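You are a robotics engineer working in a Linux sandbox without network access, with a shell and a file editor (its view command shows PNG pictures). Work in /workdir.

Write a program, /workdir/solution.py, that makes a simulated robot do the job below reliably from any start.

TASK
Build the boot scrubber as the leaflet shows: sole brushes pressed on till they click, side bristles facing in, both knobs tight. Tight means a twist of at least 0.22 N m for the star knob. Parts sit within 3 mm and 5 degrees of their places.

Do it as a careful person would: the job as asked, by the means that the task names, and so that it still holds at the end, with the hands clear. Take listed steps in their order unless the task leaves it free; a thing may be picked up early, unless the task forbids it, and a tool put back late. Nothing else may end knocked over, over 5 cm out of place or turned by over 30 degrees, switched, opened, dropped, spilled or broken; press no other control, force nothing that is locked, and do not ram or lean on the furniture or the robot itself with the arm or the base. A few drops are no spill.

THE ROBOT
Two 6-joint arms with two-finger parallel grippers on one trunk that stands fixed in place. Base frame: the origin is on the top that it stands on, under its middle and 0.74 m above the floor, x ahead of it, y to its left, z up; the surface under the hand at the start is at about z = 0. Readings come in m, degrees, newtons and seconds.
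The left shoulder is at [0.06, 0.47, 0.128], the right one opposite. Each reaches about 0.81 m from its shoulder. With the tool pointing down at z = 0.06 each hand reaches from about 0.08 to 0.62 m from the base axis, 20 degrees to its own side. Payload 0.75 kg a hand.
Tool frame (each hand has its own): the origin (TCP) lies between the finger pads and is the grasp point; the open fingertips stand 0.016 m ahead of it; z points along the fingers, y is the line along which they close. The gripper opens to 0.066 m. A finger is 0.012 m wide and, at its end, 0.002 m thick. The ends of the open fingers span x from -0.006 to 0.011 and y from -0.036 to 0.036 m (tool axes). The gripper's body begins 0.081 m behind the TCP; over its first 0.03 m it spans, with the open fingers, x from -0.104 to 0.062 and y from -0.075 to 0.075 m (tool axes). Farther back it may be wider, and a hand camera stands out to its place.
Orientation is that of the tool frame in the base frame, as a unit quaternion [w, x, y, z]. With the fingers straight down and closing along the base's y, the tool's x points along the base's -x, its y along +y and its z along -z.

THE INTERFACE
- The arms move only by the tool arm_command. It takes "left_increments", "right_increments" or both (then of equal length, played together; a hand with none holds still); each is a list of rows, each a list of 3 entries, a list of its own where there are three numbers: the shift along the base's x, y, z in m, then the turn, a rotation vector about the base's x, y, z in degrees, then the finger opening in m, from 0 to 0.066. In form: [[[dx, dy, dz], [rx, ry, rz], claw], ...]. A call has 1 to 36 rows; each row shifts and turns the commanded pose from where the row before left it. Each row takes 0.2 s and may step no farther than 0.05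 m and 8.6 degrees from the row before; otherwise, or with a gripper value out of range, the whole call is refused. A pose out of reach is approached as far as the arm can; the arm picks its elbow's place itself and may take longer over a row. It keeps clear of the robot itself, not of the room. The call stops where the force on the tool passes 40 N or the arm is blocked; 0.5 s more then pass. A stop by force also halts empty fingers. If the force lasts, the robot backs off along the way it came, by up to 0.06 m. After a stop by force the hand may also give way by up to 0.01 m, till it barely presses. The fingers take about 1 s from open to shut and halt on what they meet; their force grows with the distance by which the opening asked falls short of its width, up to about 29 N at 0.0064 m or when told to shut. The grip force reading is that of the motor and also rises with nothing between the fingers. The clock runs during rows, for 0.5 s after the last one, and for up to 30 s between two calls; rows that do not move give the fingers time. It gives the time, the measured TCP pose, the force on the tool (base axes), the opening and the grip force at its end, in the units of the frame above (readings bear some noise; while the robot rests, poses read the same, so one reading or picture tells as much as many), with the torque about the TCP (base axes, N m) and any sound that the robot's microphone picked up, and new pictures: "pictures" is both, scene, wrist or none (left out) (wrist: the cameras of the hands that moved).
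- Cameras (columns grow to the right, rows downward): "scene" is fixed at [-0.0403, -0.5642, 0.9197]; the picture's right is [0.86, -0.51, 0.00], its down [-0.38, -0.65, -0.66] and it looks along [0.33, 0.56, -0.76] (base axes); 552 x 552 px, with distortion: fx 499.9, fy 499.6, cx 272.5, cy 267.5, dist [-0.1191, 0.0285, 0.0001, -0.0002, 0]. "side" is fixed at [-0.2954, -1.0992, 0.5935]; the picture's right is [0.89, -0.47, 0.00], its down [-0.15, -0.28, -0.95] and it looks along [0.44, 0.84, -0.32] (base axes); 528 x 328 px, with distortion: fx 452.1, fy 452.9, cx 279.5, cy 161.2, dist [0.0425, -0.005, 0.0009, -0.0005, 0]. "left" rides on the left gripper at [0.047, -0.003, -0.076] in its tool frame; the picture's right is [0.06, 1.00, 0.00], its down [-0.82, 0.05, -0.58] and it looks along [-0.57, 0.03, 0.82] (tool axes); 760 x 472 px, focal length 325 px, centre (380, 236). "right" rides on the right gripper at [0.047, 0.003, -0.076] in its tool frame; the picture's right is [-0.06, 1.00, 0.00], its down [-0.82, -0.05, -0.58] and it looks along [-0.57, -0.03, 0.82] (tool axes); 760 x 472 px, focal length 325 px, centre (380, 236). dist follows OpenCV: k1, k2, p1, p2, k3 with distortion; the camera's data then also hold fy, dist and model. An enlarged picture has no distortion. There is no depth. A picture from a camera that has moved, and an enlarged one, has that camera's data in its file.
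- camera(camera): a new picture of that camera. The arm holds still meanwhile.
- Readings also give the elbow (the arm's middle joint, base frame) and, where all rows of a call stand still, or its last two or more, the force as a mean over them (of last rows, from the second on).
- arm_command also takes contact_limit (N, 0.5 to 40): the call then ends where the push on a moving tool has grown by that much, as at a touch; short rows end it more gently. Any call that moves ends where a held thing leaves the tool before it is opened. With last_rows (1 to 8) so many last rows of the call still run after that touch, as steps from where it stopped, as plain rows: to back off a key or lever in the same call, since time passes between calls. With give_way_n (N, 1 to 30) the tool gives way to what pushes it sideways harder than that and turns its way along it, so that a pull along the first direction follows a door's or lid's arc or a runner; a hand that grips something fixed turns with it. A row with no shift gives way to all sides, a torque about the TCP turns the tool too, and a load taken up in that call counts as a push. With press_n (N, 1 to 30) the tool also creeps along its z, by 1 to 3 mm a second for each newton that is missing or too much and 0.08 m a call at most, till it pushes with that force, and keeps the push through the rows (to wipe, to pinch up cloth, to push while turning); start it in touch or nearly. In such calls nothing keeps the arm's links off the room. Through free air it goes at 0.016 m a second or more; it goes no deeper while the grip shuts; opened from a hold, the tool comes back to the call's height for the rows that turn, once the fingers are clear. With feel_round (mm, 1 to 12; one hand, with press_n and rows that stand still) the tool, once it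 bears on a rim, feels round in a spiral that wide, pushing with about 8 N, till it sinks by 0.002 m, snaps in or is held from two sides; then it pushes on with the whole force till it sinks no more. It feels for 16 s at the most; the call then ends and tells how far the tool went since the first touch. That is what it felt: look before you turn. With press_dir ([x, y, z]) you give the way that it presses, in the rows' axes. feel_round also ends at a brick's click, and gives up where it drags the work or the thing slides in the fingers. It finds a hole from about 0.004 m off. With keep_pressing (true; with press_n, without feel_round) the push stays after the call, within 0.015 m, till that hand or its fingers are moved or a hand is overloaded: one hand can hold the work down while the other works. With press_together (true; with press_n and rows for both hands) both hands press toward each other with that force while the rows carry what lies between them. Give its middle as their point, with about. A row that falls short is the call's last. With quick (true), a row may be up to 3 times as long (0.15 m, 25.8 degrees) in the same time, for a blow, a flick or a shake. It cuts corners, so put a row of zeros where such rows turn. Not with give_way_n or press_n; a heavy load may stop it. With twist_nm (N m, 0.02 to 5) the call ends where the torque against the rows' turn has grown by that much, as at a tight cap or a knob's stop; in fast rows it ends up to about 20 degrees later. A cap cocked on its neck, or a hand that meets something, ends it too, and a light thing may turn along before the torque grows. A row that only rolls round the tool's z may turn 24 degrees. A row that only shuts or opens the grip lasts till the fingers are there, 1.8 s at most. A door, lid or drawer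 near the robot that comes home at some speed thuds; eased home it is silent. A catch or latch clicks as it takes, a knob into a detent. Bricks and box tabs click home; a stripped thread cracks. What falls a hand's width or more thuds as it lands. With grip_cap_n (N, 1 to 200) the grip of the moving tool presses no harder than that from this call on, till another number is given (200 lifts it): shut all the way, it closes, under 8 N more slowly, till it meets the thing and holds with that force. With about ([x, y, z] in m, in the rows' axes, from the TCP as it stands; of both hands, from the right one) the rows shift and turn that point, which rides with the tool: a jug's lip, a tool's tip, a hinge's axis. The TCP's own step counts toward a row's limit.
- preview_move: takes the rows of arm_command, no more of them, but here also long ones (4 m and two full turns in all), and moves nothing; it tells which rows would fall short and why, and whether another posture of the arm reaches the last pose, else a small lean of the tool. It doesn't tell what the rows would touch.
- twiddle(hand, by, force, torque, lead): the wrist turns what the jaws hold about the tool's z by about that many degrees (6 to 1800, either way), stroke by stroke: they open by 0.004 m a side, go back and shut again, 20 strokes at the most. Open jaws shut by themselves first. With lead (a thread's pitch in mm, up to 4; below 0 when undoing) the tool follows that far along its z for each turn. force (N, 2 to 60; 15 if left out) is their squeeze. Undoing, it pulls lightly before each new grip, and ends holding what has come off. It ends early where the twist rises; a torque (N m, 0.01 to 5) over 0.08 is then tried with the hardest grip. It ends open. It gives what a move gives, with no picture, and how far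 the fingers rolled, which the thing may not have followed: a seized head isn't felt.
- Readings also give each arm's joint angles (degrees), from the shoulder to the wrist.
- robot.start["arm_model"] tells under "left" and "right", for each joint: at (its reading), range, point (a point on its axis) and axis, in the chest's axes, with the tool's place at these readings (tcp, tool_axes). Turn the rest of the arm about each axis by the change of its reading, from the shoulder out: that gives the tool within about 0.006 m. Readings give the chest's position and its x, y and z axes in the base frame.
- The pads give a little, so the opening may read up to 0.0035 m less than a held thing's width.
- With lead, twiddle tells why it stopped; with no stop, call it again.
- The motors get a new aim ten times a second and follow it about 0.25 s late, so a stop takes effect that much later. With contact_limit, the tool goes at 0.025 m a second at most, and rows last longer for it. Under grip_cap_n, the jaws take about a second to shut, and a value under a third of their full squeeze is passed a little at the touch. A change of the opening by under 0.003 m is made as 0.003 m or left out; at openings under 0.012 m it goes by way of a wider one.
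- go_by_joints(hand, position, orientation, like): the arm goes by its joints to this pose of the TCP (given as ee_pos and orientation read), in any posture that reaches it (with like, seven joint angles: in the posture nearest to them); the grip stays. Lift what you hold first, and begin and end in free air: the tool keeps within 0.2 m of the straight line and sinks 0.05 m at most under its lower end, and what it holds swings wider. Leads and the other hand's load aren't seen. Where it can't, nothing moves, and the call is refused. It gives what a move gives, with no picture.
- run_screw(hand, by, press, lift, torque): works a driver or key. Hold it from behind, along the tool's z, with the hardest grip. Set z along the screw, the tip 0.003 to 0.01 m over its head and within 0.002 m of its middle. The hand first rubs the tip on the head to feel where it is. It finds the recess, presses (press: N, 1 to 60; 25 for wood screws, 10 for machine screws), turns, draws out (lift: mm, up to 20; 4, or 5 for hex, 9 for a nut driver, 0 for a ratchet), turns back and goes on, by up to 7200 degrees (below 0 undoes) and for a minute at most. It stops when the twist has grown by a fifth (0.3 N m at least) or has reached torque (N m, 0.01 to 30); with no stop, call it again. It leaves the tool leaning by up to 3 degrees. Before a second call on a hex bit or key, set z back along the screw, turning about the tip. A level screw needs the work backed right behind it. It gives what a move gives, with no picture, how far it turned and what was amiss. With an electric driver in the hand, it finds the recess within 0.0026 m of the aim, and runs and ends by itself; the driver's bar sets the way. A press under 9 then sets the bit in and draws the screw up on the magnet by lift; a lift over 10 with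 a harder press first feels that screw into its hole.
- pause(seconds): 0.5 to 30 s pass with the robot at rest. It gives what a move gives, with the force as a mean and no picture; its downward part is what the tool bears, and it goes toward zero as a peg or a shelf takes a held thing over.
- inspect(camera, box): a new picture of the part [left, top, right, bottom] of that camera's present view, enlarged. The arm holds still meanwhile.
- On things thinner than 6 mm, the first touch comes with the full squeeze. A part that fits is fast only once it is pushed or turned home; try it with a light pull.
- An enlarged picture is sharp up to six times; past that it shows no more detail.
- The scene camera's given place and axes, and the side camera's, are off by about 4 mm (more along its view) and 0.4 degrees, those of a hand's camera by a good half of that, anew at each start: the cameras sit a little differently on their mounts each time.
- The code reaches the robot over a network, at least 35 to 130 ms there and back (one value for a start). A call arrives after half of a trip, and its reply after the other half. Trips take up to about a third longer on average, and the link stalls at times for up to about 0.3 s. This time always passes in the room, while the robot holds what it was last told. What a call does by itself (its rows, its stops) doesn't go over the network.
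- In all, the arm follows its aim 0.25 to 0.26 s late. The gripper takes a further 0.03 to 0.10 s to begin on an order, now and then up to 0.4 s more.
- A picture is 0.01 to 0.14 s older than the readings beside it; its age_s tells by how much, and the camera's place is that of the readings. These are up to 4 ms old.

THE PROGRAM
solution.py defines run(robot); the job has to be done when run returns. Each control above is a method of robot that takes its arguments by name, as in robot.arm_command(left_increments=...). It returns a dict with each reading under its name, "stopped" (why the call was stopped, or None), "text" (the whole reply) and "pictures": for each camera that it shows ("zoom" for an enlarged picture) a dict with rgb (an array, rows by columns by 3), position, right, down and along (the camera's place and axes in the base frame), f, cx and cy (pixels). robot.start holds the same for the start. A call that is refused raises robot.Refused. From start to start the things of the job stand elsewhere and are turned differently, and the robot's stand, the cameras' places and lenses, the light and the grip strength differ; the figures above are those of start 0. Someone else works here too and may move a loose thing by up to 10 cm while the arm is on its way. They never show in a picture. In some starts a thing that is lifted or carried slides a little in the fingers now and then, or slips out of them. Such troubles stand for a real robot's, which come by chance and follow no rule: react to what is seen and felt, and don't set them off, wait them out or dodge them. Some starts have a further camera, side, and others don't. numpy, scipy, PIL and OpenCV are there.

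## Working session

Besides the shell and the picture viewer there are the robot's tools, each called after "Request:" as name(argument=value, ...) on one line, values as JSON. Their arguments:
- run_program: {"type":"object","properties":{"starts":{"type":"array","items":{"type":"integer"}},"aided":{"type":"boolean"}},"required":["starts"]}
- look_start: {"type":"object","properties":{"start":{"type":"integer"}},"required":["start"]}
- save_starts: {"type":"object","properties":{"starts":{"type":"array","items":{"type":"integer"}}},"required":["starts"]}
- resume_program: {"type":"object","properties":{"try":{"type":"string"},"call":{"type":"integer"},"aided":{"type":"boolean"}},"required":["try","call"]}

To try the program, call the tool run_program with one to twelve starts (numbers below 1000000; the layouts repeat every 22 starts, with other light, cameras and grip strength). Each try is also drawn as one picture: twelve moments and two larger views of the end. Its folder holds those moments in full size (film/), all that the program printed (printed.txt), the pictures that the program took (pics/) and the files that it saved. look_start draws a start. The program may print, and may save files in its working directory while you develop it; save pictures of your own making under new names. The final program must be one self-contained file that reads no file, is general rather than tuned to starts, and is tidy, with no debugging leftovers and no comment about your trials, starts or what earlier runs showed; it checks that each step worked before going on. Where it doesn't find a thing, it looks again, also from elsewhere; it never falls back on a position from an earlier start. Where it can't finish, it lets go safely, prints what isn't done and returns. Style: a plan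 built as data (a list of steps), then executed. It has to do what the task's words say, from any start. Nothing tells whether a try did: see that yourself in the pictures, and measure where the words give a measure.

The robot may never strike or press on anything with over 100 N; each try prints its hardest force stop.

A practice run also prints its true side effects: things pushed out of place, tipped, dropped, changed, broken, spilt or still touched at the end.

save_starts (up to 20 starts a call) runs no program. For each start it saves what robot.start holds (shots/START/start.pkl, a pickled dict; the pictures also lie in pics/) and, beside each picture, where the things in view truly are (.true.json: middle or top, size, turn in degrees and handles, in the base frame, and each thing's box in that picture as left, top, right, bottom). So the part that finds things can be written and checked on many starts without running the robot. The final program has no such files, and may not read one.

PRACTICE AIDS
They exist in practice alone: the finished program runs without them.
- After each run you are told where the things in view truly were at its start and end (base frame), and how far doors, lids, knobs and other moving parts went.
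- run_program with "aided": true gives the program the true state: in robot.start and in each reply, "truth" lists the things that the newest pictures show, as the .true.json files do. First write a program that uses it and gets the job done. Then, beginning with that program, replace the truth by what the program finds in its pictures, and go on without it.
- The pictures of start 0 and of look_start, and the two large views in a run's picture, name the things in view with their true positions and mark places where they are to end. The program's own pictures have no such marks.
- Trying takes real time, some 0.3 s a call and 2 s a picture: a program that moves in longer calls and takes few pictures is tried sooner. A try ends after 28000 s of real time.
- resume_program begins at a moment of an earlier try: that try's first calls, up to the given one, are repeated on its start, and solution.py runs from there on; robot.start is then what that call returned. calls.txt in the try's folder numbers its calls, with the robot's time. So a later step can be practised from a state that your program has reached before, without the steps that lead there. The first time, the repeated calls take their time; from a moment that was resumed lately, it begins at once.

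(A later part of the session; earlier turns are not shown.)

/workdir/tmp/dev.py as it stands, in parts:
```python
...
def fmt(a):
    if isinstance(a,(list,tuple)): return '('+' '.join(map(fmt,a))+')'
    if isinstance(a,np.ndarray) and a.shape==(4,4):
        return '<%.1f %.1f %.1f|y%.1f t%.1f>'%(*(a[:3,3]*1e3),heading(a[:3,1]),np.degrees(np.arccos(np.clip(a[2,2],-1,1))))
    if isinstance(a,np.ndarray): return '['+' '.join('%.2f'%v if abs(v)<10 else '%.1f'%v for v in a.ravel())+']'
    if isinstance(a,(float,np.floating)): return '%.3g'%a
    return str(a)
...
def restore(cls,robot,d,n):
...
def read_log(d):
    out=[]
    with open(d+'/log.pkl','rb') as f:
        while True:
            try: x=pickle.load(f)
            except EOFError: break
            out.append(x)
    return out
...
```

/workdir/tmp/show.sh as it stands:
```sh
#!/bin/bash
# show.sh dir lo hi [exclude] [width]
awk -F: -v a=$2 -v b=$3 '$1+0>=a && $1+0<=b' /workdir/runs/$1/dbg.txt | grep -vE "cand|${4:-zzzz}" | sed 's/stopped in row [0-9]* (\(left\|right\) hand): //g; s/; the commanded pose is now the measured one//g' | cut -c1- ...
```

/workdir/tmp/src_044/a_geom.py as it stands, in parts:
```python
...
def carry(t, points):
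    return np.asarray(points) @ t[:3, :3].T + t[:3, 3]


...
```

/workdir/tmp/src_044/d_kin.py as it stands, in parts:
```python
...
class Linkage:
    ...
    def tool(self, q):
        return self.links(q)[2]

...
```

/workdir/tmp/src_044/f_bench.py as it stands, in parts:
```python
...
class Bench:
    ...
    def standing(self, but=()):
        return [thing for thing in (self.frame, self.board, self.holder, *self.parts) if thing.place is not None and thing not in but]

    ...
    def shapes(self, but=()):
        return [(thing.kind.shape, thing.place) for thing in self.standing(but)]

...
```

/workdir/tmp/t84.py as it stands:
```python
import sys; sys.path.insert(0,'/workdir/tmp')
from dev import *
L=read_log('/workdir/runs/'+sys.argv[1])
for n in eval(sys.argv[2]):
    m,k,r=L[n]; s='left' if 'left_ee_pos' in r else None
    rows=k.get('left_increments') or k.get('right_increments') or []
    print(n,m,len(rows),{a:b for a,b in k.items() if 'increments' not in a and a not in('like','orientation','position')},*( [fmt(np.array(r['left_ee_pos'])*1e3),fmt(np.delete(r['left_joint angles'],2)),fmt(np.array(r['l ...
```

Request:
run_program(starts=[92,94,96,98,104])

```text
start 92: the program ran to its end; ended at 617 s after 285 calls; force stops 0; side effects: none; picture: runs/044_start92/film.png
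truly, at the start (base frame, m): scrubber frame middle [0.271, 0.124, 0.061], turned -90.0 degrees; mud bar middle [0.441, 0.079, 0.038], turned -83.0 degrees; blue side brush middle [0.316, -0.1, 0.033], turned -83.0 degrees; blue side brush middle [0.326, -0.187, 0.033], turned -83.0 degrees; black sole brush middle [0.241, 0.366, 0.025], turned -91.0 degrees; yellow sole brush middle [0.29, 0.291, 0.031], turned -90.0 degrees; black sole brush middle [0.288, 0.501, 0.021], turned 108.0 degrees; star knob middle [0.546, 0.396, 0.015], turned 73.0 degrees; star knob middle [0.45, 0.496, 0.015], turned -155.0 degrees; sole brush board middle [0.33, 0.355, 0.004], turned -90.0 degrees; yellow glove cap middle [0.4, -0.385, 0.036], turned -90.0 degrees; blower unit middle [0.316, -0.6, 0.043], turned -90.0 degrees; blue filter cover middle [0.26, -0.348, 0.022], turned -90.0 degrees; orange boot nozzle middle [0.383, -0.311, 0.048], turned -90.0 degrees; short tube middle [0.475, -0.385, 0.052], turned -90.0 degrees; long tube middle [0.475, -0.311, 0.082], turned -90.0 degrees
truly, at the end (base frame, m): scrubber frame middle [0.271, 0.124, 0.061], turned -90.0 degrees; mud bar middle [0.441, 0.079, 0.038], turned -83.0 degrees; blue side brush middle [0.316, -0.1, 0.033], turned -83.0 degrees; blue side brush middle [0.326, -0.187, 0.033], turned -83.0 degrees; black sole brush middle [0.289, 0.174, 0.031], turned 90.0 degrees; yellow sole brush middle [0.289, 0.124, 0.031], turned -90.0 degrees; black sole brush middle [0.318, 0.561, 0.017], turned 84.0 degrees; star knob middle [0.546, 0.396, 0.015], turned 73.0 degrees; star knob middle [0.45, 0.496, 0.015], turned -155.0 degrees; sole brush board middle [0.33, 0.355, 0.004], turned -90.0 degrees; air filter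 middle [0.26, -0.892, 0.019], turned 0.0 degrees; handle board middle [0.26, -1.08, 0.074], turned 0.0 degrees; long green panel middle [0.26, -1.12, 0.029], turned 0.0 degrees; orange boot nozzle middle [0.383, -0.889, 0.048], turned -90.0 degrees; filter board middle [0.36, -0.852, 0.012], turned -90.0 degrees; long green panel middle [0.26, -1.16, 0.029], turned 0.0 degrees
Done: yellow sole brush on the middle pins
Setback: the left arm was stopped: stopped in row 22 (left hand): the held thing left the tool; the commanded pose is now the measured one
Setback: the black sole brush has moved
Done: first black sole brush on outer pins
Setback: there is no way to get hold of the black sole brush
Setback: there is no way to get hold of the black sole brush
Setback: there is no way to get hold of the black sole brush
Setback: there is no way to get hold of the black sole brush
Setback: there is no way to get hold of the black sole brush
Setback: there is no way to get hold of the black sole brush
Setback: there is no way to get hold of the black sole brush
Setback: there is no way to get hold of the black sole brush
Not done: second black sole brush on outer pins
Not done: mud bar in its slots
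Not done: first side brush on its stud
Not done: second side brush on its stud
Not done: first star knob tight
Not done: second star knob tight

start 94: the program ran to its end; ended at 1421 s after 577 calls; force stops 0; side effects: none; picture: runs/044_start94/film.png
truly, at the start (base frame, m): scrubber frame middle [0.254, 0.112, 0.061], turned -19.0 degrees; mud bar middle [0.483, 0.063, 0.038], turned -93.0 degrees; blue side brush middle [0.421, -0.107, 0.032], turned 86.0 degrees; blue side brush middle [0.307, -0.187, 0.033], turned -99.0 degrees; black sole brush middle [0.249, 0.364, 0.031], turned -93.0 degrees; yellow sole brush middle [0.246, 0.3, 0.031], turned -93.0 degrees; black sole brush middle [0.294, 0.479, 0.022], turned 87.0 degrees; star knob middle [0.56, 0.38, 0.015], turned -39.0 degrees; star knob middle [0.462, 0.216, 0.015], turned 74.0 degrees; yellow glove cap middle [0.4, -0.385, 0.036], turned -90.0 degrees; blower unit middle [0.316, -0.6, 0.043], turned -90.0 degrees; blue filter cover middle [0.26, -0.348, 0.022], turned -90.0 degrees; orange boot nozzle middle [0.383, -0.311, 0.048], turned -90.0 degrees; short tube middle [0.475, -0.385, 0.052], turned -90.0 degrees; long tube middle [0.475, -0.311, 0.082], turned -90.0 degrees; cover board middle [0.36, -0.348, 0.012], turned -90.0 degrees
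truly, at the end (base frame, m): scrubber frame middle [0.254, 0.112, 0.061], turned -19.0 degrees; mud bar middle [0.225, 0.028, 0.038], turned 161.0 degrees; blue side brush middle [0.339, 0.102, 0.085], turned -19.0 degrees; blue side brush middle [0.18, 0.156, 0.085], turned 161.0 degrees; black sole brush middle [0.212, 0.146, 0.031], turned 161.0 degrees; yellow sole brush middle [0.26, 0.129, 0.031], turned -19.0 degrees; black sole brush middle [0.307, 0.113, 0.031], turned 161.0 degrees; star knob middle [0.165, 0.162, 0.124], turned -92.0 degrees; star knob middle [0.354, 0.097, 0.124], turned 28.0 degrees; sole brush board middle [0.289, 0.363, 0.004], turned -93.0 degrees; air filter middle [0.26, -0.892, 0.019], turned 0.0 degrees; handle board middle [0.26, -1.08, 0.074], turned 0.0 degrees; long green panel middle [0.26, -1.12, 0.029], turned 0.0 degrees; orange boot nozzle middle [0.383, -0.889, 0.048], turned -90.0 degrees; filter board middle [0.36, -0.852, 0.012], turned -90.0 degrees; long green panel middle [0.26, -1.16, 0.029], turned 0.0 degrees
Done: yellow sole brush on the middle pins
Done: first black sole brush on outer pins
Done: second black sole brush on outer pins
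Done: mud bar in its slots
Done: first side brush on its stud
Setback: the fingers didn't get round the side brush
Done: second side brush on its stud
Done: first star knob tight
Done: second star knob tight

start 96: the program ran to its end; ended at 1738 s after 736 calls; force stops 0; side effects: none; picture: runs/044_start96/film.png
truly, at the start (base frame, m): scrubber frame middle [0.302, 0.108, 0.061], turned -89.0 degrees; mud bar middle [0.477, 0.044, 0.038], turned -105.0 degrees; blue side brush middle [0.407, -0.126, 0.033], turned -91.0 degrees; blue side brush middle [0.309, -0.216, 0.032], turned 87.0 degrees; black sole brush middle [0.332, 0.299, 0.025], turned 104.0 degrees; yellow sole brush middle [0.471, 0.411, 0.021], turned 0.0 degrees; black sole brush middle [0.289, 0.487, 0.021], turned 118.0 degrees; star knob middle [0.412, 0.525, 0.015], turned 75.0 degrees; star knob middle [0.477, 0.17, 0.015], turned -102.0 degrees; yellow glove cap middle [0.4, -0.385, 0.036], turned -90.0 degrees; blower unit middle [0.316, -0.6, 0.043], turned -90.0 degrees; blue filter cover middle [0.26, -0.348, 0.022], turned -90.0 degrees; orange boot nozzle middle [0.383, -0.311, 0.048], turned -90.0 degrees; short tube middle [0.475, -0.385, 0.052], turned -90.0 degrees; long tube middle [0.475, -0.311, 0.082], turned -90.0 degrees; cover board middle [0.36, -0.348, 0.012], turned -90.0 degrees
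truly, at the end (base frame, m): scrubber frame middle [0.302, 0.108, 0.061], turned -89.0 degrees; mud bar middle [0.214, 0.106, 0.038], turned 91.0 degrees; blue side brush middle [0.318, 0.193, 0.085], turned 91.0 degrees; blue side brush middle [0.322, 0.024, 0.085], turned -89.0 degrees; black sole brush middle [0.321, 0.059, 0.031], turned -89.0 degrees; yellow sole brush middle [0.32, 0.109, 0.031], turned 91.0 degrees; black sole brush middle [0.319, 0.159, 0.031], turned -89.0 degrees; star knob middle [0.322, 0.009, 0.124], turned 20.0 degrees; star knob middle [0.318, 0.209, 0.124], turned -101.0 degrees; sole brush board middle [0.33, 0.355, 0.004], turned -90.0 degrees; air filter middle [0.26, -0.892, 0.019], turned 0.0 degrees; handle board middle [0.26, -1.08, 0.074], turned 0.0 degrees; long green panel middle [0.26, -1.12, 0.029], turned 0.0 degrees; orange boot nozzle middle [0.383, -0.889, 0.048], turned -90.0 degrees; filter board middle [0.36, -0.852, 0.012], turned -90.0 degrees; long green panel middle [0.26, -1.16, 0.029], turned 0.0 degrees
Done: yellow sole brush on the middle pins
Done: first black sole brush on outer pins
Setback: the black sole brush has moved
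Done: second black sole brush on outer pins
Done: mud bar in its slots
Done: first side brush on its stud
Setback: the side brush wouldn't go on
Done: second side brush on its stud
Done: first star knob tight
Done: second star knob tight

start 98: the program ran to its end; ended at 1789 s after 577 calls; force stops 5, the hardest at 44 N; side effects: none; picture: runs/044_start98/film.png
truly, at the start (base frame, m): scrubber frame middle [0.276, 0.116, 0.061], turned -93.0 degrees; mud bar middle [0.481, 0.074, 0.038], turned -88.0 degrees; blue side brush middle [0.447, -0.144, 0.025], turned -25.0 degrees; blue side brush middle [0.172, -0.158, 0.032], turned 122.0 degrees; black sole brush middle [0.29, 0.355, 0.031], turned -90.0 degrees; yellow sole brush middle [0.29, 0.291, 0.031], turned -90.0 degrees; black sole brush middle [0.314, 0.48, 0.022], turned 62.0 degrees; star knob middle [0.502, 0.379, 0.015], turned -153.0 degrees; star knob middle [0.421, 0.512, 0.015], turned 67.0 degrees; yellow glove cap middle [0.4, -0.385, 0.036], turned -90.0 degrees; sole brush board middle [0.33, 0.355, 0.004], turned -90.0 degrees; blower unit middle [0.316, -0.6, 0.043], turned -90.0 degrees; blue filter cover middle [0.26, -0.348, 0.022], turned -90.0 degrees; orange boot nozzle middle [0.383, -0.311, 0.048], turned -90.0 degrees; short tube middle [0.475, -0.385, 0.052], turned -90.0 degrees; long tube middle [0.475, -0.311, 0.082], turned -90.0 degrees
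truly, at the end (base frame, m): scrubber frame middle [0.276, 0.116, 0.061], turned -93.0 degrees; mud bar middle [0.187, 0.121, 0.038], turned -93.0 degrees; blue side brush middle [0.298, 0.199, 0.085], turned 87.0 degrees; blue side brush middle [0.289, 0.032, 0.085], turned -91.0 degrees; black sole brush middle [0.296, 0.165, 0.031], turned -93.0 degrees; yellow sole brush middle [0.294, 0.115, 0.031], turned -93.0 degrees; black sole brush middle [0.291, 0.066, 0.031], turned 87.0 degrees; star knob middle [0.39, 0.407, 0.026], turned 133.0 degrees; star knob middle [0.299, 0.215, 0.124], turned -45.0 degrees; air filter middle [0.26, -0.892, 0.019], turned 0.0 degrees; handle board middle [0.26, -1.08, 0.074], turned 0.0 degrees; long green panel middle [0.26, -1.12, 0.029], turned 0.0 degrees; orange boot nozzle middle [0.383, -0.889, 0.048], turned -90.0 degrees; filter board middle [0.36, -0.852, 0.012], turned -90.0 degrees; long green panel middle [0.26, -1.16, 0.029], turned 0.0 degrees; sole brush board middle [0.33, 0.355, 0.004], turned -90.0 degrees
Done: yellow sole brush on the middle pins
Done: first black sole brush on outer pins
Done: second black sole brush on outer pins
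Done: mud bar in its slots
Done: first side brush on its stud
Done: second side brush on its stud
Done: first star knob tight
Setback: the star knob has moved
Setback: there is no clear way
Setback: there is no clear way
Setback: there is no clear way
Setback: there is no clear way
Setback: there is no clear way
Setback: there is no clear way
Setback: there is no clear way
Setback: there is no clear way
Setback: there is no clear way
Setback: there is no clear way
Setback: there is no clear way
Setback: there is no clear way
Setback: there is no clear way
Setback: there is no clear way
Setback: there is no clear way
Not done: second star knob tight

start 104: the program ran to its end; ended at 1565 s after 615 calls; force stops 0; side effects: none; picture: runs/044_start104/film.png
truly, at the start (base frame, m): scrubber frame middle [0.273, 0.129, 0.061], turned -178.0 degrees; mud bar middle [0.472, 0.053, 0.038], turned -71.0 degrees; blue side brush middle [0.332, -0.069, 0.033], turned -91.0 degrees; blue side brush middle [0.141, -0.093, 0.032], turned 77.0 degrees; black sole brush middle [0.52, 0.489, 0.017], turned -87.0 degrees; yellow sole brush middle [0.287, 0.358, 0.025], turned -34.0 degrees; black sole brush middle [0.441, 0.375, 0.025], turned -90.0 degrees; star knob middle [0.427, 0.309, 0.023], turned -113.0 degrees; star knob middle [0.493, 0.311, 0.015], turned 169.0 degrees; sole brush board middle [0.331, 0.35, 0.004], turned -91.0 degrees; yellow glove cap middle [0.4, -0.385, 0.036], turned -90.0 degrees; blower unit middle [0.316, -0.6, 0.043], turned -90.0 degrees; blue filter cover middle [0.26, -0.348, 0.022], turned -90.0 degrees; orange boot nozzle middle [0.383, -0.311, 0.048], turned -90.0 degrees; short tube middle [0.475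, -0.385, 0.052], turned -90.0 degrees; long tube middle [0.475, -0.311, 0.082], turned -90.0 degrees
truly, at the end (base frame, m): scrubber frame middle [0.272, 0.129, 0.061], turned -178.0 degrees; mud bar middle [0.268, 0.217, 0.038], turned -178.0 degrees; blue side brush middle [0.357, 0.114, 0.085], turned 3.0 degrees; blue side brush middle [0.189, 0.107, 0.085], turned -178.0 degrees; black sole brush middle [0.223, 0.109, 0.031], turned 2.0 degrees; yellow sole brush middle [0.273, 0.111, 0.031], turned 2.0 degrees; black sole brush middle [0.323, 0.113, 0.031], turned 2.0 degrees; star knob middle [0.373, 0.115, 0.124], turned -128.0 degrees; star knob middle [0.173, 0.107, 0.124], turned 110.0 degrees; sole brush board middle [0.331, 0.35, 0.004], turned -91.0 degrees; air filter middle [0.26, -0.892, 0.019], turned 0.0 degrees; handle board middle [0.26, -1.08, 0.074], turned 0.0 degrees; long green panel middle [0.26, -1.12, 0.029], turned 0.0 degrees; orange boot nozzle middle [0.383, -0.889, 0.048], turned -90.0 degrees; filter board middle [0.36, -0.852, 0.012], turned -90.0 degrees; yellow glove cap middle [0.4, -0.815, 0.036], turned -90.0 degrees
Done: yellow sole brush on the middle pins
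Done: first black sole brush on outer pins
Done: second black sole brush on outer pins
Done: mud bar in its slots
Done: first side brush on its stud
Setback: the side brush has moved
Done: second side brush on its stud
Done: first star knob tight
Done: second star knob tight
```

```bash
cd /workdir; echo 92; grep -E "seek black|SETBACK|plan black|pre |stage|ground" runs/044_start92/dbg.txt | sed -n '1,60p' | cut -c1-135 | awk 'NR<=44'
```

```text
92
53:132 seek black sole brush <303.2 499.2 19.1|y-105.4 t92.1>
53:132 seek black sole brush <236.5 393.6 23.4|y0.5 t92.5>
60:158 ground 0.00668 [6.46 6.46 6.57 6.57] <286.2 293.9 6.7|y-179.0 t0.0>
62:168 pre <285.8 292.6 7.0|y-179.1 t0.1> (0.824 0.754 0.9) [-0.46 -1.35 0.36 0.01 -0.02 -0.13]
110:271 seek black sole brush <304.2 498.7 20.1|y-105.3 t92.8>
110:271 ground 0 [-1.66 -0.77 -0.53 2.02] <304.2 498.6 21.5|y-105.3 t92.8>
110:271 plan black sole brush 0
110:271 stage 1 1800
110:271 plan black sole brush 50 5.9 left <-18.0 0.0 22.5|y0.0 t90.0> <339.4 503.6 9.0|y-165.0 t32.0> 0.066 0.052
112:279 pre <304.8 496.2 21.0|y-105.4 t92.9> (0.965 0.831 0.89) [0.60 -2.42 -0.56 0.08 -0.15 -0.06]
118:293 SETBACK the left arm was stopped: stopped in row 22 (left hand): the held thing left the tool; the commanded pose is now the me
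126:307 seek black sole brush <307.1 538.5 21.3|y175.1 t95.1>
131:318 seek black sole brush <236.4 392.4 23.6|y0.2 t92.8>
131:318 ground 0.00668 [5.24 6.13 6.14 6.21] <236.4 392.4 24.2|y0.2 t92.9>
131:318 plan black sole brush 0
131:318 stage 1 2256
143:318 plan black sole brush 50 3 left <-18.0 0.0 22.5|y0.0 t90.0> <377.0 352.0 15.7|y-45.0 t32.0> 0.066 0.052
145:329 pre <238.4 391.2 23.9|y0.2 t93.0> (0.934 0.841 0.808) [2.06 -1.16 -0.30 0.13 0.01 -0.07]
164:365 seek black sole brush <383.7 358.0 5.9|y135.3 t0.6>
164:365 ground 0.00668 [5.08 5.09 6.63 6.64] <383.7 358.1 6.6|y135.3 t0.6>
164:365 plan black sole brush 70 3.4 left <0.0 -36.0 39.0|y0.0 t180.0> <286.5 175.9 7.9|y-179.1 t0.0> 0.054 0.043
166:372 pre <383.1 357.4 6.5|y135.4 t0.6> (0 0.805 0.787) [-0.67 -0.66 -0.06 0.03 -0.02 0.10]
166:372 SETBACK the black sole brush has moved
172:378 seek black sole brush <330.8 343.7 4.4|y134.2 t0.9>
176:387 seek black sole brush <330.6 342.2 4.9|y133.4 t0.3>
176:387 ground 0.00877 [4.47 4.48 5.29 5.31] <330.9 342.4 8.6|y133.3 t0.3>
176:387 plan black sole brush 70 3.4 left <0.0 -36.0 39.0|y0.0 t180.0> <286.6 176.0 7.9|y-179.1 t0.0> 0.054 0.043
178:393 pre <328.8 342.0 8.3|y133.1 t0.3> (0.813 0.825 0.844) [-2.18 -0.39 -0.31 0.03 -0.03 -0.20]
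198:433 plan black sole brush 10 0.3 left <0.0 0.0 61.0|y180.0 t180.0> <286.1 174.5 8.7|y-179.0 t0.5> 0.022 0.011
224:492 seek black sole brush <311.7 543.5 17.2|y174.8 t91.5>
224:492 ground 0 [-0.98 -0.52 0.44 0.65] <311.7 543.5 17.3|y174.8 t91.5>
224:492 plan black sole brush 0
224:492 stage 1 2494
224:492 plan black sole brush 50
224:492 plan black sole brush 50
224:492 stage 1 2167
224:492 plan black sole brush 50
224:492 plan black sole brush 50
224:492 stage 1 1955
224:492 plan black sole brush 324
224:492 plan black sole brush 324
224:492 SETBACK there is no way to get hold of the black sole brush
232:506 seek black sole brush <310.6 544.4 14.8|y175.7 t92.9>
232:506 ground 0 [-5.18 -4.26 -4.16 -1.58] <310.1 544.1 19.6|y175.5 t92.8>
```

```bash
cd /workdir; n=$(grep -m1 SETBACK runs/044_start98/dbg.txt | cut -d: -f1); tmp/show.sh 044_start98 $((n-14)) $((n+30)) "preview|in step|stage" 190 | head -50
```

```text
510:1348 set 2 [0.53 -0.01 1.96 -0.09 -0.09 -0.06] [-0.30 0.00 3.80]
511:1349 set -2 [0.53 -0.10 1.96 -0.31 -0.30 -0.16] [-2.50 1.50 9.60]
513:1352 let go <409.6 413.7 24.6|y-39.4 t80.0> [-1.00 -0.50 1.00] 3
519:1366 seek star knob <397.5 385.0 21.5|y-100.2 t76.4>
519:1366 ground 0.00789 [7.26 8.66 8.98 9.97] <397.6 385.2 20.7|y-99.8 t76.4>
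519:1366 plan star knob 0
519:1366 plan star knob 34 2.6 left <0.0 7.4 28.2|y0.0 t125.0> <410.0 400.0 8.3|y-90.0 t0.0> 0.062 0.051
521:1377 pre <398.2 386.5 20.8|y-99.9 t76.4> (0.219 0.291 0.416) [0.55 1.25 0.05 -0.08 0.07 -0.37]
521:1377 SETBACK the star knob has moved
523:1380 noway left [-7.96 -7.23 123.4 24.7 60.2 79.0] [23.0 -13.9 95.0 -0.00 98.9 23.0]
523:1380 KEPT q
523:1380 SETBACK in recover there is no clear way
523:1380 KEPT 7 step
524:1380 frame 0.614 [0.33 0.27 -0.03 0.02 -0.00 0.04]
526:1380 stock board 0.947 1.03
526:1380 seek star knob <400.9 407.8 31.7|y-51.8 t150.1>
528:1380 noway left [-7.96 -7.23 123.4 24.7 60.2 79.0] [23.0 -13.9 95.0 -0.00 98.9 23.0]
528:1380 KEPT q
528:1380 SETBACK there is no clear way
530:1446 noway left [-10.2 -11.1 117.8 24.0 71.0 79.4] [23.0 -13.9 95.0 -0.00 98.9 23.0]
530:1446 KEPT q
530:1446 SETBACK in recover there is no clear way
530:1446 KEPT 7 step
531:1446 frame 0.631 [0.03 0.09 -0.03 0.03 -0.02 0.00]
533:1446 stock board 0.947 1.03
533:1446 seek star knob <403.2 420.4 14.1|y51.2 t63.0>
535:1446 noway left [-10.2 -11.1 117.8 24.0 71.0 79.4] [23.0 -13.9 95.0 -0.00 98.9 23.0]
535:1446 KEPT q
535:1446 SETBACK there is no clear way
537:1505 noway left [-11.5 -12.9 111.3 25.7 81.5 80.2] [23.0 -13.9 95.0 -0.00 98.9 23.0]
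537:1505 KEPT q
537:1505 SETBACK in recover there is no clear way
537:1505 KEPT 7 step
538:1505 frame 0.625 [-0.24 -0.22 -0.02 0.01 -0.02 0.00]
540:1505 stock board 0.947 1.03
540:1505 seek star knob <413.5 428.8 16.7|y-96.5 t93.1>
542:1505 noway left [-11.5 -12.9 111.3 25.7 81.5 80.2] [23.0 -13.9 95.0 -0.00 98.9 23.0]
542:1505 KEPT q
542:1505 SETBACK there is no clear way
544:1566    ! arm_command the force on the tool passed its limit at 40 N (the readings are from after the stop) the force on the tool passed its limit at 40 N (the readings are from after th
545:1567 noway left [-12.8 -14.1 103.6 27.7 91.5 80.7] [23.0 -13.9 95.0 -0.00 98.9 23.0]
545:1567 KEPT q
545:1567 SETBACK in recover there is no clear way
545:1567 KEPT 7 step
546:1567 frame 0.62 [0.47 0.47 -0.02 -0.03 0.03 -0.07]
548:1567 stock board 0.946 1.03
548:1567 seek star knob <403.7 420.9 13.7|y50.7 t63.1>
550:1567 noway left [-12.8 -14.1 103.6 27.7 91.5 80.7] [23.0 -13.9 95.0 -0.00 98.9 23.0]
550:1567 KEPT q
550:1567 SETBACK there is no clear way
```

```bash
cd /workdir; cat > tmp/t89.py <<'E'
import sys; sys.path.insert(0,'/workdir/tmp')
from dev import *
d,n=sys.argv[1],int(sys.argv[2]); L=read_log('/workdir/runs/'+d)
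class R: start=[x[2] for x in L[1:n+1] if 'left_ee_pos' in x[2]][-1]
b,m=restore(Fitter,R,d,n); a=b.left if len(sys.argv)<4 else b.right
def gaps(a,q,w):
    body=a.body(q,w); o=[]
    for nm,(sh,pl) in zip('upper fore palm f1 f2'.split(),body[1:]):
        pts=carry(pl,sh.probes)
        for k,(s,p) in enumerate(b.room+b.shapes()):
            g=s.gap(p,pts)
            if g<.012: o.append('%s-%s %.1f'%(nm,(['table','wall','next','leaflet']+[t.kind.name for t in b.standing()])[k],g*1e3))
    return o
print(fmt(a.tool),fmt(a.tool[:3,:3]),a.opening,gaps(a,a.joints,a.opening))
if 'q' in m: print(gaps(a,m['q'],a.opening))
E
python tmp/t89.py 044_start98 523; python tmp/t89.py 044_start98 530; python tmp/t89.py 044_start98 537;python tmp/t89.py 044_start98 545; python tmp/t84.py 044_start98 "[*range(519,524),529,530,536,537,543,544,545]" | cut -c1-150; ls runs/044_start98/s5[12]*
```

```text
<377.6 441.3 115.3|y-170.2 t157.9> [0.12 -0.98 0.15 -0.92 -0.17 -0.35 0.36 -0.09 -0.93] 0.0656 ['palm-wall -12.7']
<370.1 447.6 163.3|y-172.0 t157.0> [0.10 -0.99 0.13 -0.92 -0.14 -0.37 0.38 -0.08 -0.92] 0.0656 ['palm-wall -20.9']
<362.5 443.9 209.5|y-173.7 t154.5> [0.07 -0.99 0.10 -0.90 -0.11 -0.42 0.43 -0.06 -0.90] 0.0656 ['palm-wall -21.1']
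<354.9 441.8 259.1|y-176.1 t152.3> [0.03 -1.00 0.09 -0.89 -0.07 -0.46 0.46 -0.06 -0.89] 0.0656 ['fore-wall 11.9', 'palm-wall -21.6']
519 camera 0 {'camera': 'left'}  []
520 arm_command 32 {} [382.5 423.9 70.3] [-4.90 -0.80 126.2 27.6 52.7 82.4] [2.30 0.50 0.70] 0.0656  []
521 camera 0 {'camera': 'left'}  []
522 arm_command 3 {} [382.3 423.9 70.2] [-4.90 -0.80 126.2 27.6 52.6 82.4] [2.30 -0.20 -1.40] 0.0656  []
523 arm_command 5 {} [371.6 441.3 114.9] [-8.60 -7.00 123.4 25.2 62.1 83.4] [-0.30 -0.50 -1.70] 0.0656  []
529 arm_command 3 {} [374.0 441.9 120.9] [-8.50 -7.60 122.7 24.8 62.4 83.7] [0.40 0.00 0.20] 0.0656  []
530 arm_command 5 {} [364.0 447.7 163.0] [-10.8 -10.8 117.7 24.5 73.0 83.8] [2.10 -15.4 -11.1] 0.0656  []
536 arm_command 3 {} [365.3 447.6 170.4] [-10.9 -11.6 117.3 24.7 73.2 84.2] [1.50 -15.1 -9.00] 0.0656  []
537 arm_command 5 {} [356.5 444.2 209.5] [-12.2 -12.7 111.3 26.2 83.5 84.5] [1.90 -27.2 -18.9] 0.0656  []
543 arm_command 3 {} [357.6 444.3 218.4] [-12.3 -13.7 110.6 26.5 83.6 84.5] [3.60 -27.2 -16.0] 0.0656  []
544 arm_command 5 {} [348.7 442.7 259.3] [-13.6 -13.8 103.6 28.3 93.6 84.9] [0.30 0.20 0.40] 0.0656 stopped in row 5 (left hand): the force on the too
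545 go_by_joints 0 {'hand': 'left'} [348.9 442.5 259.2] [-13.5 -13.8 103.6 28.2 93.5 85.1] [-0.40 -13.9 -11.2] 0.0656  []
runs/044_start98/s519_star.jpg
runs/044_start98/s521_pre.jpg
```

```bash
cd /workdir; python - <<'E'
import cv2,numpy as np
a=cv2.imread('runs/044_start98/s519_star.jpg'); b=cv2.imread('runs/044_start98/s521_pre.jpg')
b=cv2.resize(b,(int(b.shape[1]*a.shape[0]/b.shape[0]),a.shape[0])); cv2.imwrite('tmp/o.jpg',np.hstack([a,b]))
E
tmp/show.sh 044_start98 490 521 "preview|in step|stage|route" 150; grep -E "^519:.*cand" runs/044_start98/dbg.txt | cut -c1-130
```

```text
491:1302 measure (0.851 0.593 0.608) [1.18 0.09 -0.66 0.02 -0.02 -0.00] (0.796 0.709 0.835) [-0.69 0.75 -7.71 0.31 -0.77 1.65]
491:1302 SEAT star knob 0.844 [0.08 -0.23 0.32 0.24 0.15 -12.5]
491:1302 KEPT 7 step
492:1302 frame 0.639 [0.14 0.79 -0.01 -0.03 -0.00 0.07]
494:1302 stock board 0.988 1.03
498:1311 seek star knob <509.0 375.1 28.6|y-63.2 t179.2>
498:1311 ground 0 [-0.19 -0.16 -0.16 -0.13] <509.0 375.0 28.7|y-63.2 t179.2>
498:1311 plan star knob 0
498:1311 plan star knob 28 2.9 left <-7.8 4.5 -4.8|y-120.0 t55.0> <408.9 413.9 22.8|y-39.3 t80.0> 0.043 0.032
501:1326 pre <508.8 377.1 28.9|y-63.1 t179.3> (0.806 0.849 0.613) [-0.23 2.07 0.18 -0.22 -0.08 0.11]
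504:1332 at grip [-0.33 0.35 -0.82 0.43 -4.70 4.08] [-0.40 -0.10 0.50]
505:1334 shut 0.0187 0.021 [-0.60 -0.30 1.90] [-0.38 0.07 0.42 0.31 -0.18 -0.17]
506:1336 lifted 0.0187 [-1.30 0.00 -1.30]
510:1348 set 2 [0.53 -0.01 1.96 -0.09 -0.09 -0.06] [-0.30 0.00 3.80]
511:1349 set -2 [0.53 -0.10 1.96 -0.31 -0.30 -0.16] [-2.50 1.50 9.60]
513:1352 let go <409.6 413.7 24.6|y-39.4 t80.0> [-1.00 -0.50 1.00] 3
519:1366 seek star knob <397.5 385.0 21.5|y-100.2 t76.4>
519:1366 ground 0.00789 [7.26 8.66 8.98 9.97] <397.6 385.2 20.7|y-99.8 t76.4>
519:1366 plan star knob 0
519:1366 plan star knob 34 2.6 left <0.0 7.4 28.2|y0.0 t125.0> <410.0 400.0 8.3|y-90.0 t0.0> 0.062 0.051
521:1377 pre <398.2 386.5 20.8|y-99.9 t76.4> (0.219 0.291 0.416) [0.55 1.25 0.05 -0.08 0.07 -0.37]
521:1377 SETBACK the star knob has moved
519:1366   cand star knob <393.4 404.3 4.3|y98.6 t4.1> 0.229 0.835 1.99 0.721 0 0 0 2.77
519:1366   cand star knob <391.7 404.9 36.6|y-75.0 t179.2> 0.177 0.772 1.97 0.575 0.502 1.99 0 2.5
519:1366   cand star knob <380.7 409.0 20.4|y141.3 t65.6> 0.305 0.87 1.87 0.852 0 0 0 3.06
519:1366   cand star knob <397.5 385.0 21.5|y-100.2 t76.4> 0.352 0.921 1.85 0.919 0.0145 1 4.44 2.72
519:1366   cand star knob <376.0 399.6 18.0|y-159.3 t70.9> 0.176 0.847 1.94 0.776 0 0 0.317 2.65
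```

View /workdir/tmp/o.jpg

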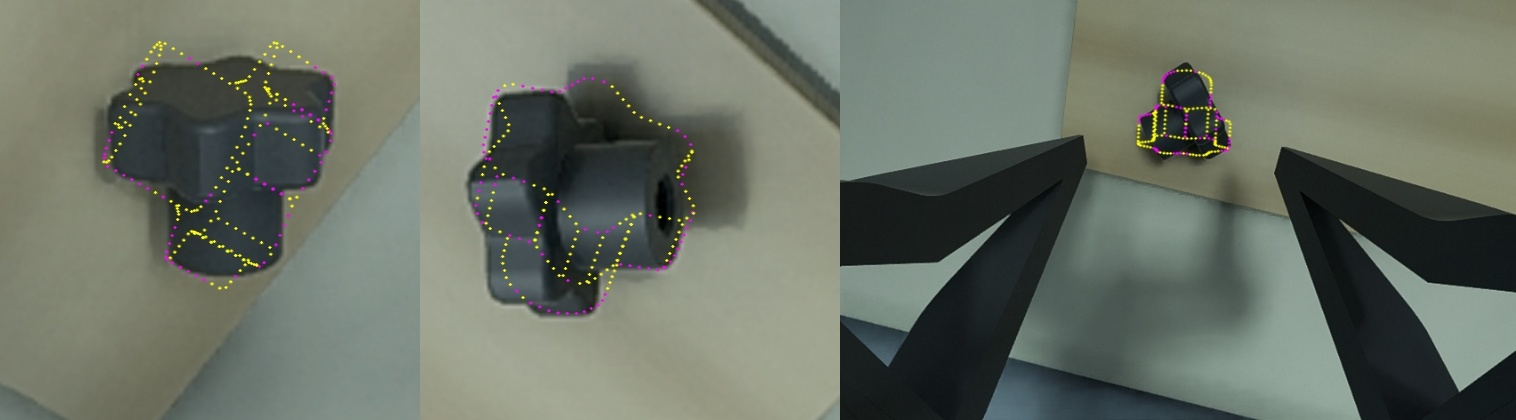

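```bash
cd /workdir; n=$(grep -m1 SETBACK runs/044_start94/dbg.txt | cut -d: -f1); tmp/show.sh 044_start94 $((n-12)) $((n+18)) "preview|in step|stage|route|KEPT|stock" 150; echo; n=$(grep "SETBACK the side" runs/044_start96/dbg.txt | cut -d: -f1); tmp/show.sh 044_start96 $((n-75)) $((n+48)) "preview|in step|stage|route|KEPT|stock|frame 0|plan side brush 0" 165
```

```text
301:682 measure (0.835 0.855 0.81) [1.01 -0.86 0.04 -0.04 0.03 0.17] (0.706 0.848 0.884) [1.37 0.33 0.71 -3.31 -0.69 0.56]
301:682 SEAT side brush 0.835 [-0.18 -1.63 0.97 0.20 -0.32 -0.36]
302:682 frame 0.793 [0.18 -0.14 0.00 0.01 0.04 0.02]
308:698 seek side brush <421.4 -87.3 32.0|y-3.2 t5.7>
308:698 ground 0 [-0.31 0.23 2.47 3.23] <421.4 -87.2 32.3|y-3.2 t5.7>
308:698 plan side brush 30
308:698 plan side brush 30 0.6 right <16.0 0.0 18.0|y0.0 t180.0> <466.1 -133.0 25.3|y-75.0 t0.0> 0.066 0.065
310:706 pre <422.1 -88.0 32.4|y-3.1 t5.6> (0.932 0.947 0.757) [0.68 -0.77 0.14 0.09 -0.14 0.02]
313:712 at grip [0.23 -0.69 -6.66 7.90 11.7 0.93] [1.00 1.50 1.20]
313:712 SETBACK the fingers didn't get round the side brush
318:727 frame 0.795 [-0.10 0.05 0.00 0.01 0.02 0.00]
325:744 seek side brush <421.9 -87.8 32.0|y-3.1 t5.8>
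325:744 ground 0 [-0.48 0.07 2.31 3.07] <421.9 -87.8 32.4|y-3.1 t5.8>
325:744 plan side brush 30
325:744 plan side brush 30 0.5 right <16.0 0.0 18.0|y0.0 t180.0> <504.1 -135.9 25.3|y-45.0 t0.0> 0.066 0.065
327:751 pre <422.2 -87.9 32.5|y-3.1 t5.7> (0.934 0.939 0.769) [0.28 -0.18 0.11 0.24 -0.22 -0.05]
330:757 at grip [0.84 0.77 -0.09 1.22 2.29 0.90] [1.10 0.50 1.70]
331:759 shut 0.0536 0.054 [-0.80 -1.00 5.80] [0.49 -0.52 -0.21 0.06 -0.13 -0.06]

382:837 pre <215.3 -106.9 25.6|y179.5 t0.4> (0.933 0.959 0.958) [-0.54 0.58 0.26 0.00 -0.02 -0.00]
385:843 at grip [-0.97 -0.26 -0.43 2.35 4.67 -6.41] [0.10 1.10 1.00]
386:844 shut 0.0538 0.054 [0.60 0.60 9.80] [1.07 -0.17 0.23 -0.13 0.27 0.14]
387:846 lifted 0.0538 [-0.30 -0.10 -3.70]
391:858 set 2 [0.08 -0.50 2.23 0.01 -0.10 -0.23] [0.00 0.10 0.20]
392:859 set -2 [0.01 0.29 0.62 0.21 -0.22 -0.08] [-0.70 -1.70 11.8]
394:862 let go <146.7 -168.1 25.7|y119.9 t0.3> [0.00 -0.80 -0.20] 0
399:872 seek side brush <147.1 -169.1 25.9|y119.6 t0.3>
399:872 ground 0 [0.55 0.60 0.62 0.63] <147.1 -169.2 25.4|y119.6 t0.3>
399:872 plan side brush 54 3.3 left <16.0 2.0 17.6|y0.0 t156.0> <318.2 210.0 85.0|y1.4 t0.0> 0.066 0.065
403:889 pre <147.1 -169.2 25.8|y119.7 t0.2> (0.948 0.959 0.959) [0.04 -0.03 0.33 0.11 0.04 0.03]
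406:894 at grip [-1.22 0.05 -1.61 0.86 -3.10 -0.24] [-1.90 1.20 0.60]
407:895 shut 0.0538 0.054 [-1.60 6.80 0.30] [0.65 -1.67 2.08 -0.24 -0.14 0.01]
408:898 lifted 0.0538 [0.10 -0.30 -3.30]
415:910 measure (0.663 0.673 0.746) [-0.82 0.09 0.72 0.10 -0.09 -0.14] (0.899 0.775) [0.29 -0.43 -2.26 -0.43 0.17 -0.10]
418:915 over [-0.21 -0.27 67.3 -0.19 0.07 -0.05]
419:917 lower 55.2 [0.34 0.03 55.3 -0.03 -0.15 0.10] [0.10 -1.00 -0.50] 0.0538
420:921 slid 6 0 [0.88 -0.34 1.02 -0.05 -0.12 0.02] [0.80 -0.30 -0.30] 0.0538
421:925 slid 6 0 [-0.10 -0.14 0.63 0.21 -0.11 -0.39] [-0.60 0.10 3.80] 0.0538
422:928 eased [-0.10 -0.14 0.63 0.21 -0.11 -0.39] [-0.80 0.70 1.30]
423:929 let go <317.4 209.7 86.6|y0.9 t0.4> [-0.60 0.00 1.70] 3
432:952 measure (0.751 0.826 0.812) [-1.57 -3.00 -1.76 0.14 0.18 -0.24] (0.952 0.684 0.818) [3.24 -1.48 -1.84 -0.36 -0.47 -0.06]
432:952 SEAT side brush 0.84 [0.14 -1.18 1.33 0.02 -0.30 -0.35]
439:965 seek side brush <309.8 -200.0 33.8|y-3.5 t6.1>
439:965 ground 0 [0.96 0.97 4.54 4.55] <309.8 -200.0 33.8|y-3.5 t6.1>
439:965 plan side brush 42 5.9 right <16.0 1.0 17.9|y0.0 t168.0> <322.8 9.7 84.9|y-178.6 t0.1> 0.066 0.065
442:980 pre <310.3 -200.0 34.0|y-3.6 t6.1> (0.953 0.842 0.748) [0.46 0.02 0.17 0.16 0.04 -0.10]
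445:985 at grip [-2.02 -0.89 -0.73 5.31 4.56 -7.33] [0.40 0.40 1.00]
446:987 shut 0.0538 0.054 [1.20 -0.10 5.90] [-2.08 0.71 0.14 0.22 -0.17 0.39]
447:989 lifted 0.0538 [0.00 0.60 -2.90]
448:989 noway right [43.5 5.65 106.4 4.81 72.3 -135.3] None
448:989 trouble there is no clear way
450:992 noway right [43.5 1.90 97.5 4.59 84.8 -134.1] None
450:992 trouble there is no clear way
452:993 noway right [43.5 1.85 97.4 4.59 84.8 -134.1] None
452:993 trouble there is no clear way
454:995 noway right [43.5 1.85 97.3 4.59 84.9 -134.2] None
454:995 trouble there is no clear way
456:996 noway right [43.4 1.81 97.3 4.66 84.9 -134.2] None
456:996 trouble there is no clear way
457:998 SETBACK the side brush wouldn't go on
461:1005 set 2 [0.89 -0.80 2.11 0.01 0.00 0.01] [-0.80 0.70 0.50]
462:1006 set -2 [1.01 -0.30 0.21 0.12 -0.01 -0.01] [-0.40 -3.10 12.5]
463:1007 set -5 [1.12 -0.01 0.11 0.22 -0.12 -0.13] [-1.70 -4.30 18.8]
465:1011 let go <311.3 -199.1 33.6|y-3.4 t6.4> [-0.50 0.60 -0.10] 0
477:1042 seek side brush <310.9 -199.7 33.8|y-3.5 t6.3>
477:1042 ground 0 [0.78 0.84 4.26 4.35] <310.9 -199.7 33.8|y-3.5 t6.3>
477:1042 plan side brush 42 5.8 right <16.0 1.0 17.9|y0.0 t168.0> <322.8 9.8 84.9|y-178.6 t0.1> 0.066 0.065
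480:1056 pre <311.3 -199.5 34.0|y-3.7 t6.2> (0.955 0.838 0.828) [0.40 0.24 0.17 0.18 0.04 -0.15]
483:1062 at grip [0.34 0.03 -1.26 -0.00 0.72 4.03] [0.90 0.10 1.70]
484:1064 shut 0.0538 0.054 [0.40 -0.50 9.70] [0.16 -0.17 0.10 -0.14 -0.04 -0.23]
485:1066 lifted 0.0538 [-0.50 -0.60 -4.00]
490:1078 measure (0.23 0.844) [-0.27 -0.11 0.02 -0.07 0.06 0.03] (0.768 0.697) [-0.26 -0.02 -1.65 0.29 -0.61 -0.13]
493:1082 over [-0.08 0.72 63.1 -0.49 -0.07 -0.15]
494:1084 lower 55.2 [0.33 0.29 53.3 -0.05 0.28 -0.05] [3.90 8.40 0.90] 0.0538
495:1088 slid 6 0 [-0.01 -0.16 4.32 0.75 0.07 -0.21] [3.10 7.40 0.50] 0.0538
496:1092 slid 6 0 [0.24 -0.26 1.30 1.46 -0.73 -0.29] [-1.40 -0.10 0.00] 0.0538
497:1096 slid 8 0.7 [0.49 0.62 0.68 0.46 -0.27 -0.82] [-0.30 1.40 10.8] 0.0538
498:1100 slid 8 1.3 [0.09 0.41 0.35 0.12 -0.52 -0.85] [0.50 1.70 12.8] 0.0538
499:1103 eased [-0.40 0.00 0.14 0.17 -0.86 -0.06] [0.00 3.70 -1.50]
500:1104 let go <322.5 9.9 85.1|y-178.7 t0.9> [1.00 0.50 0.60] 0
```

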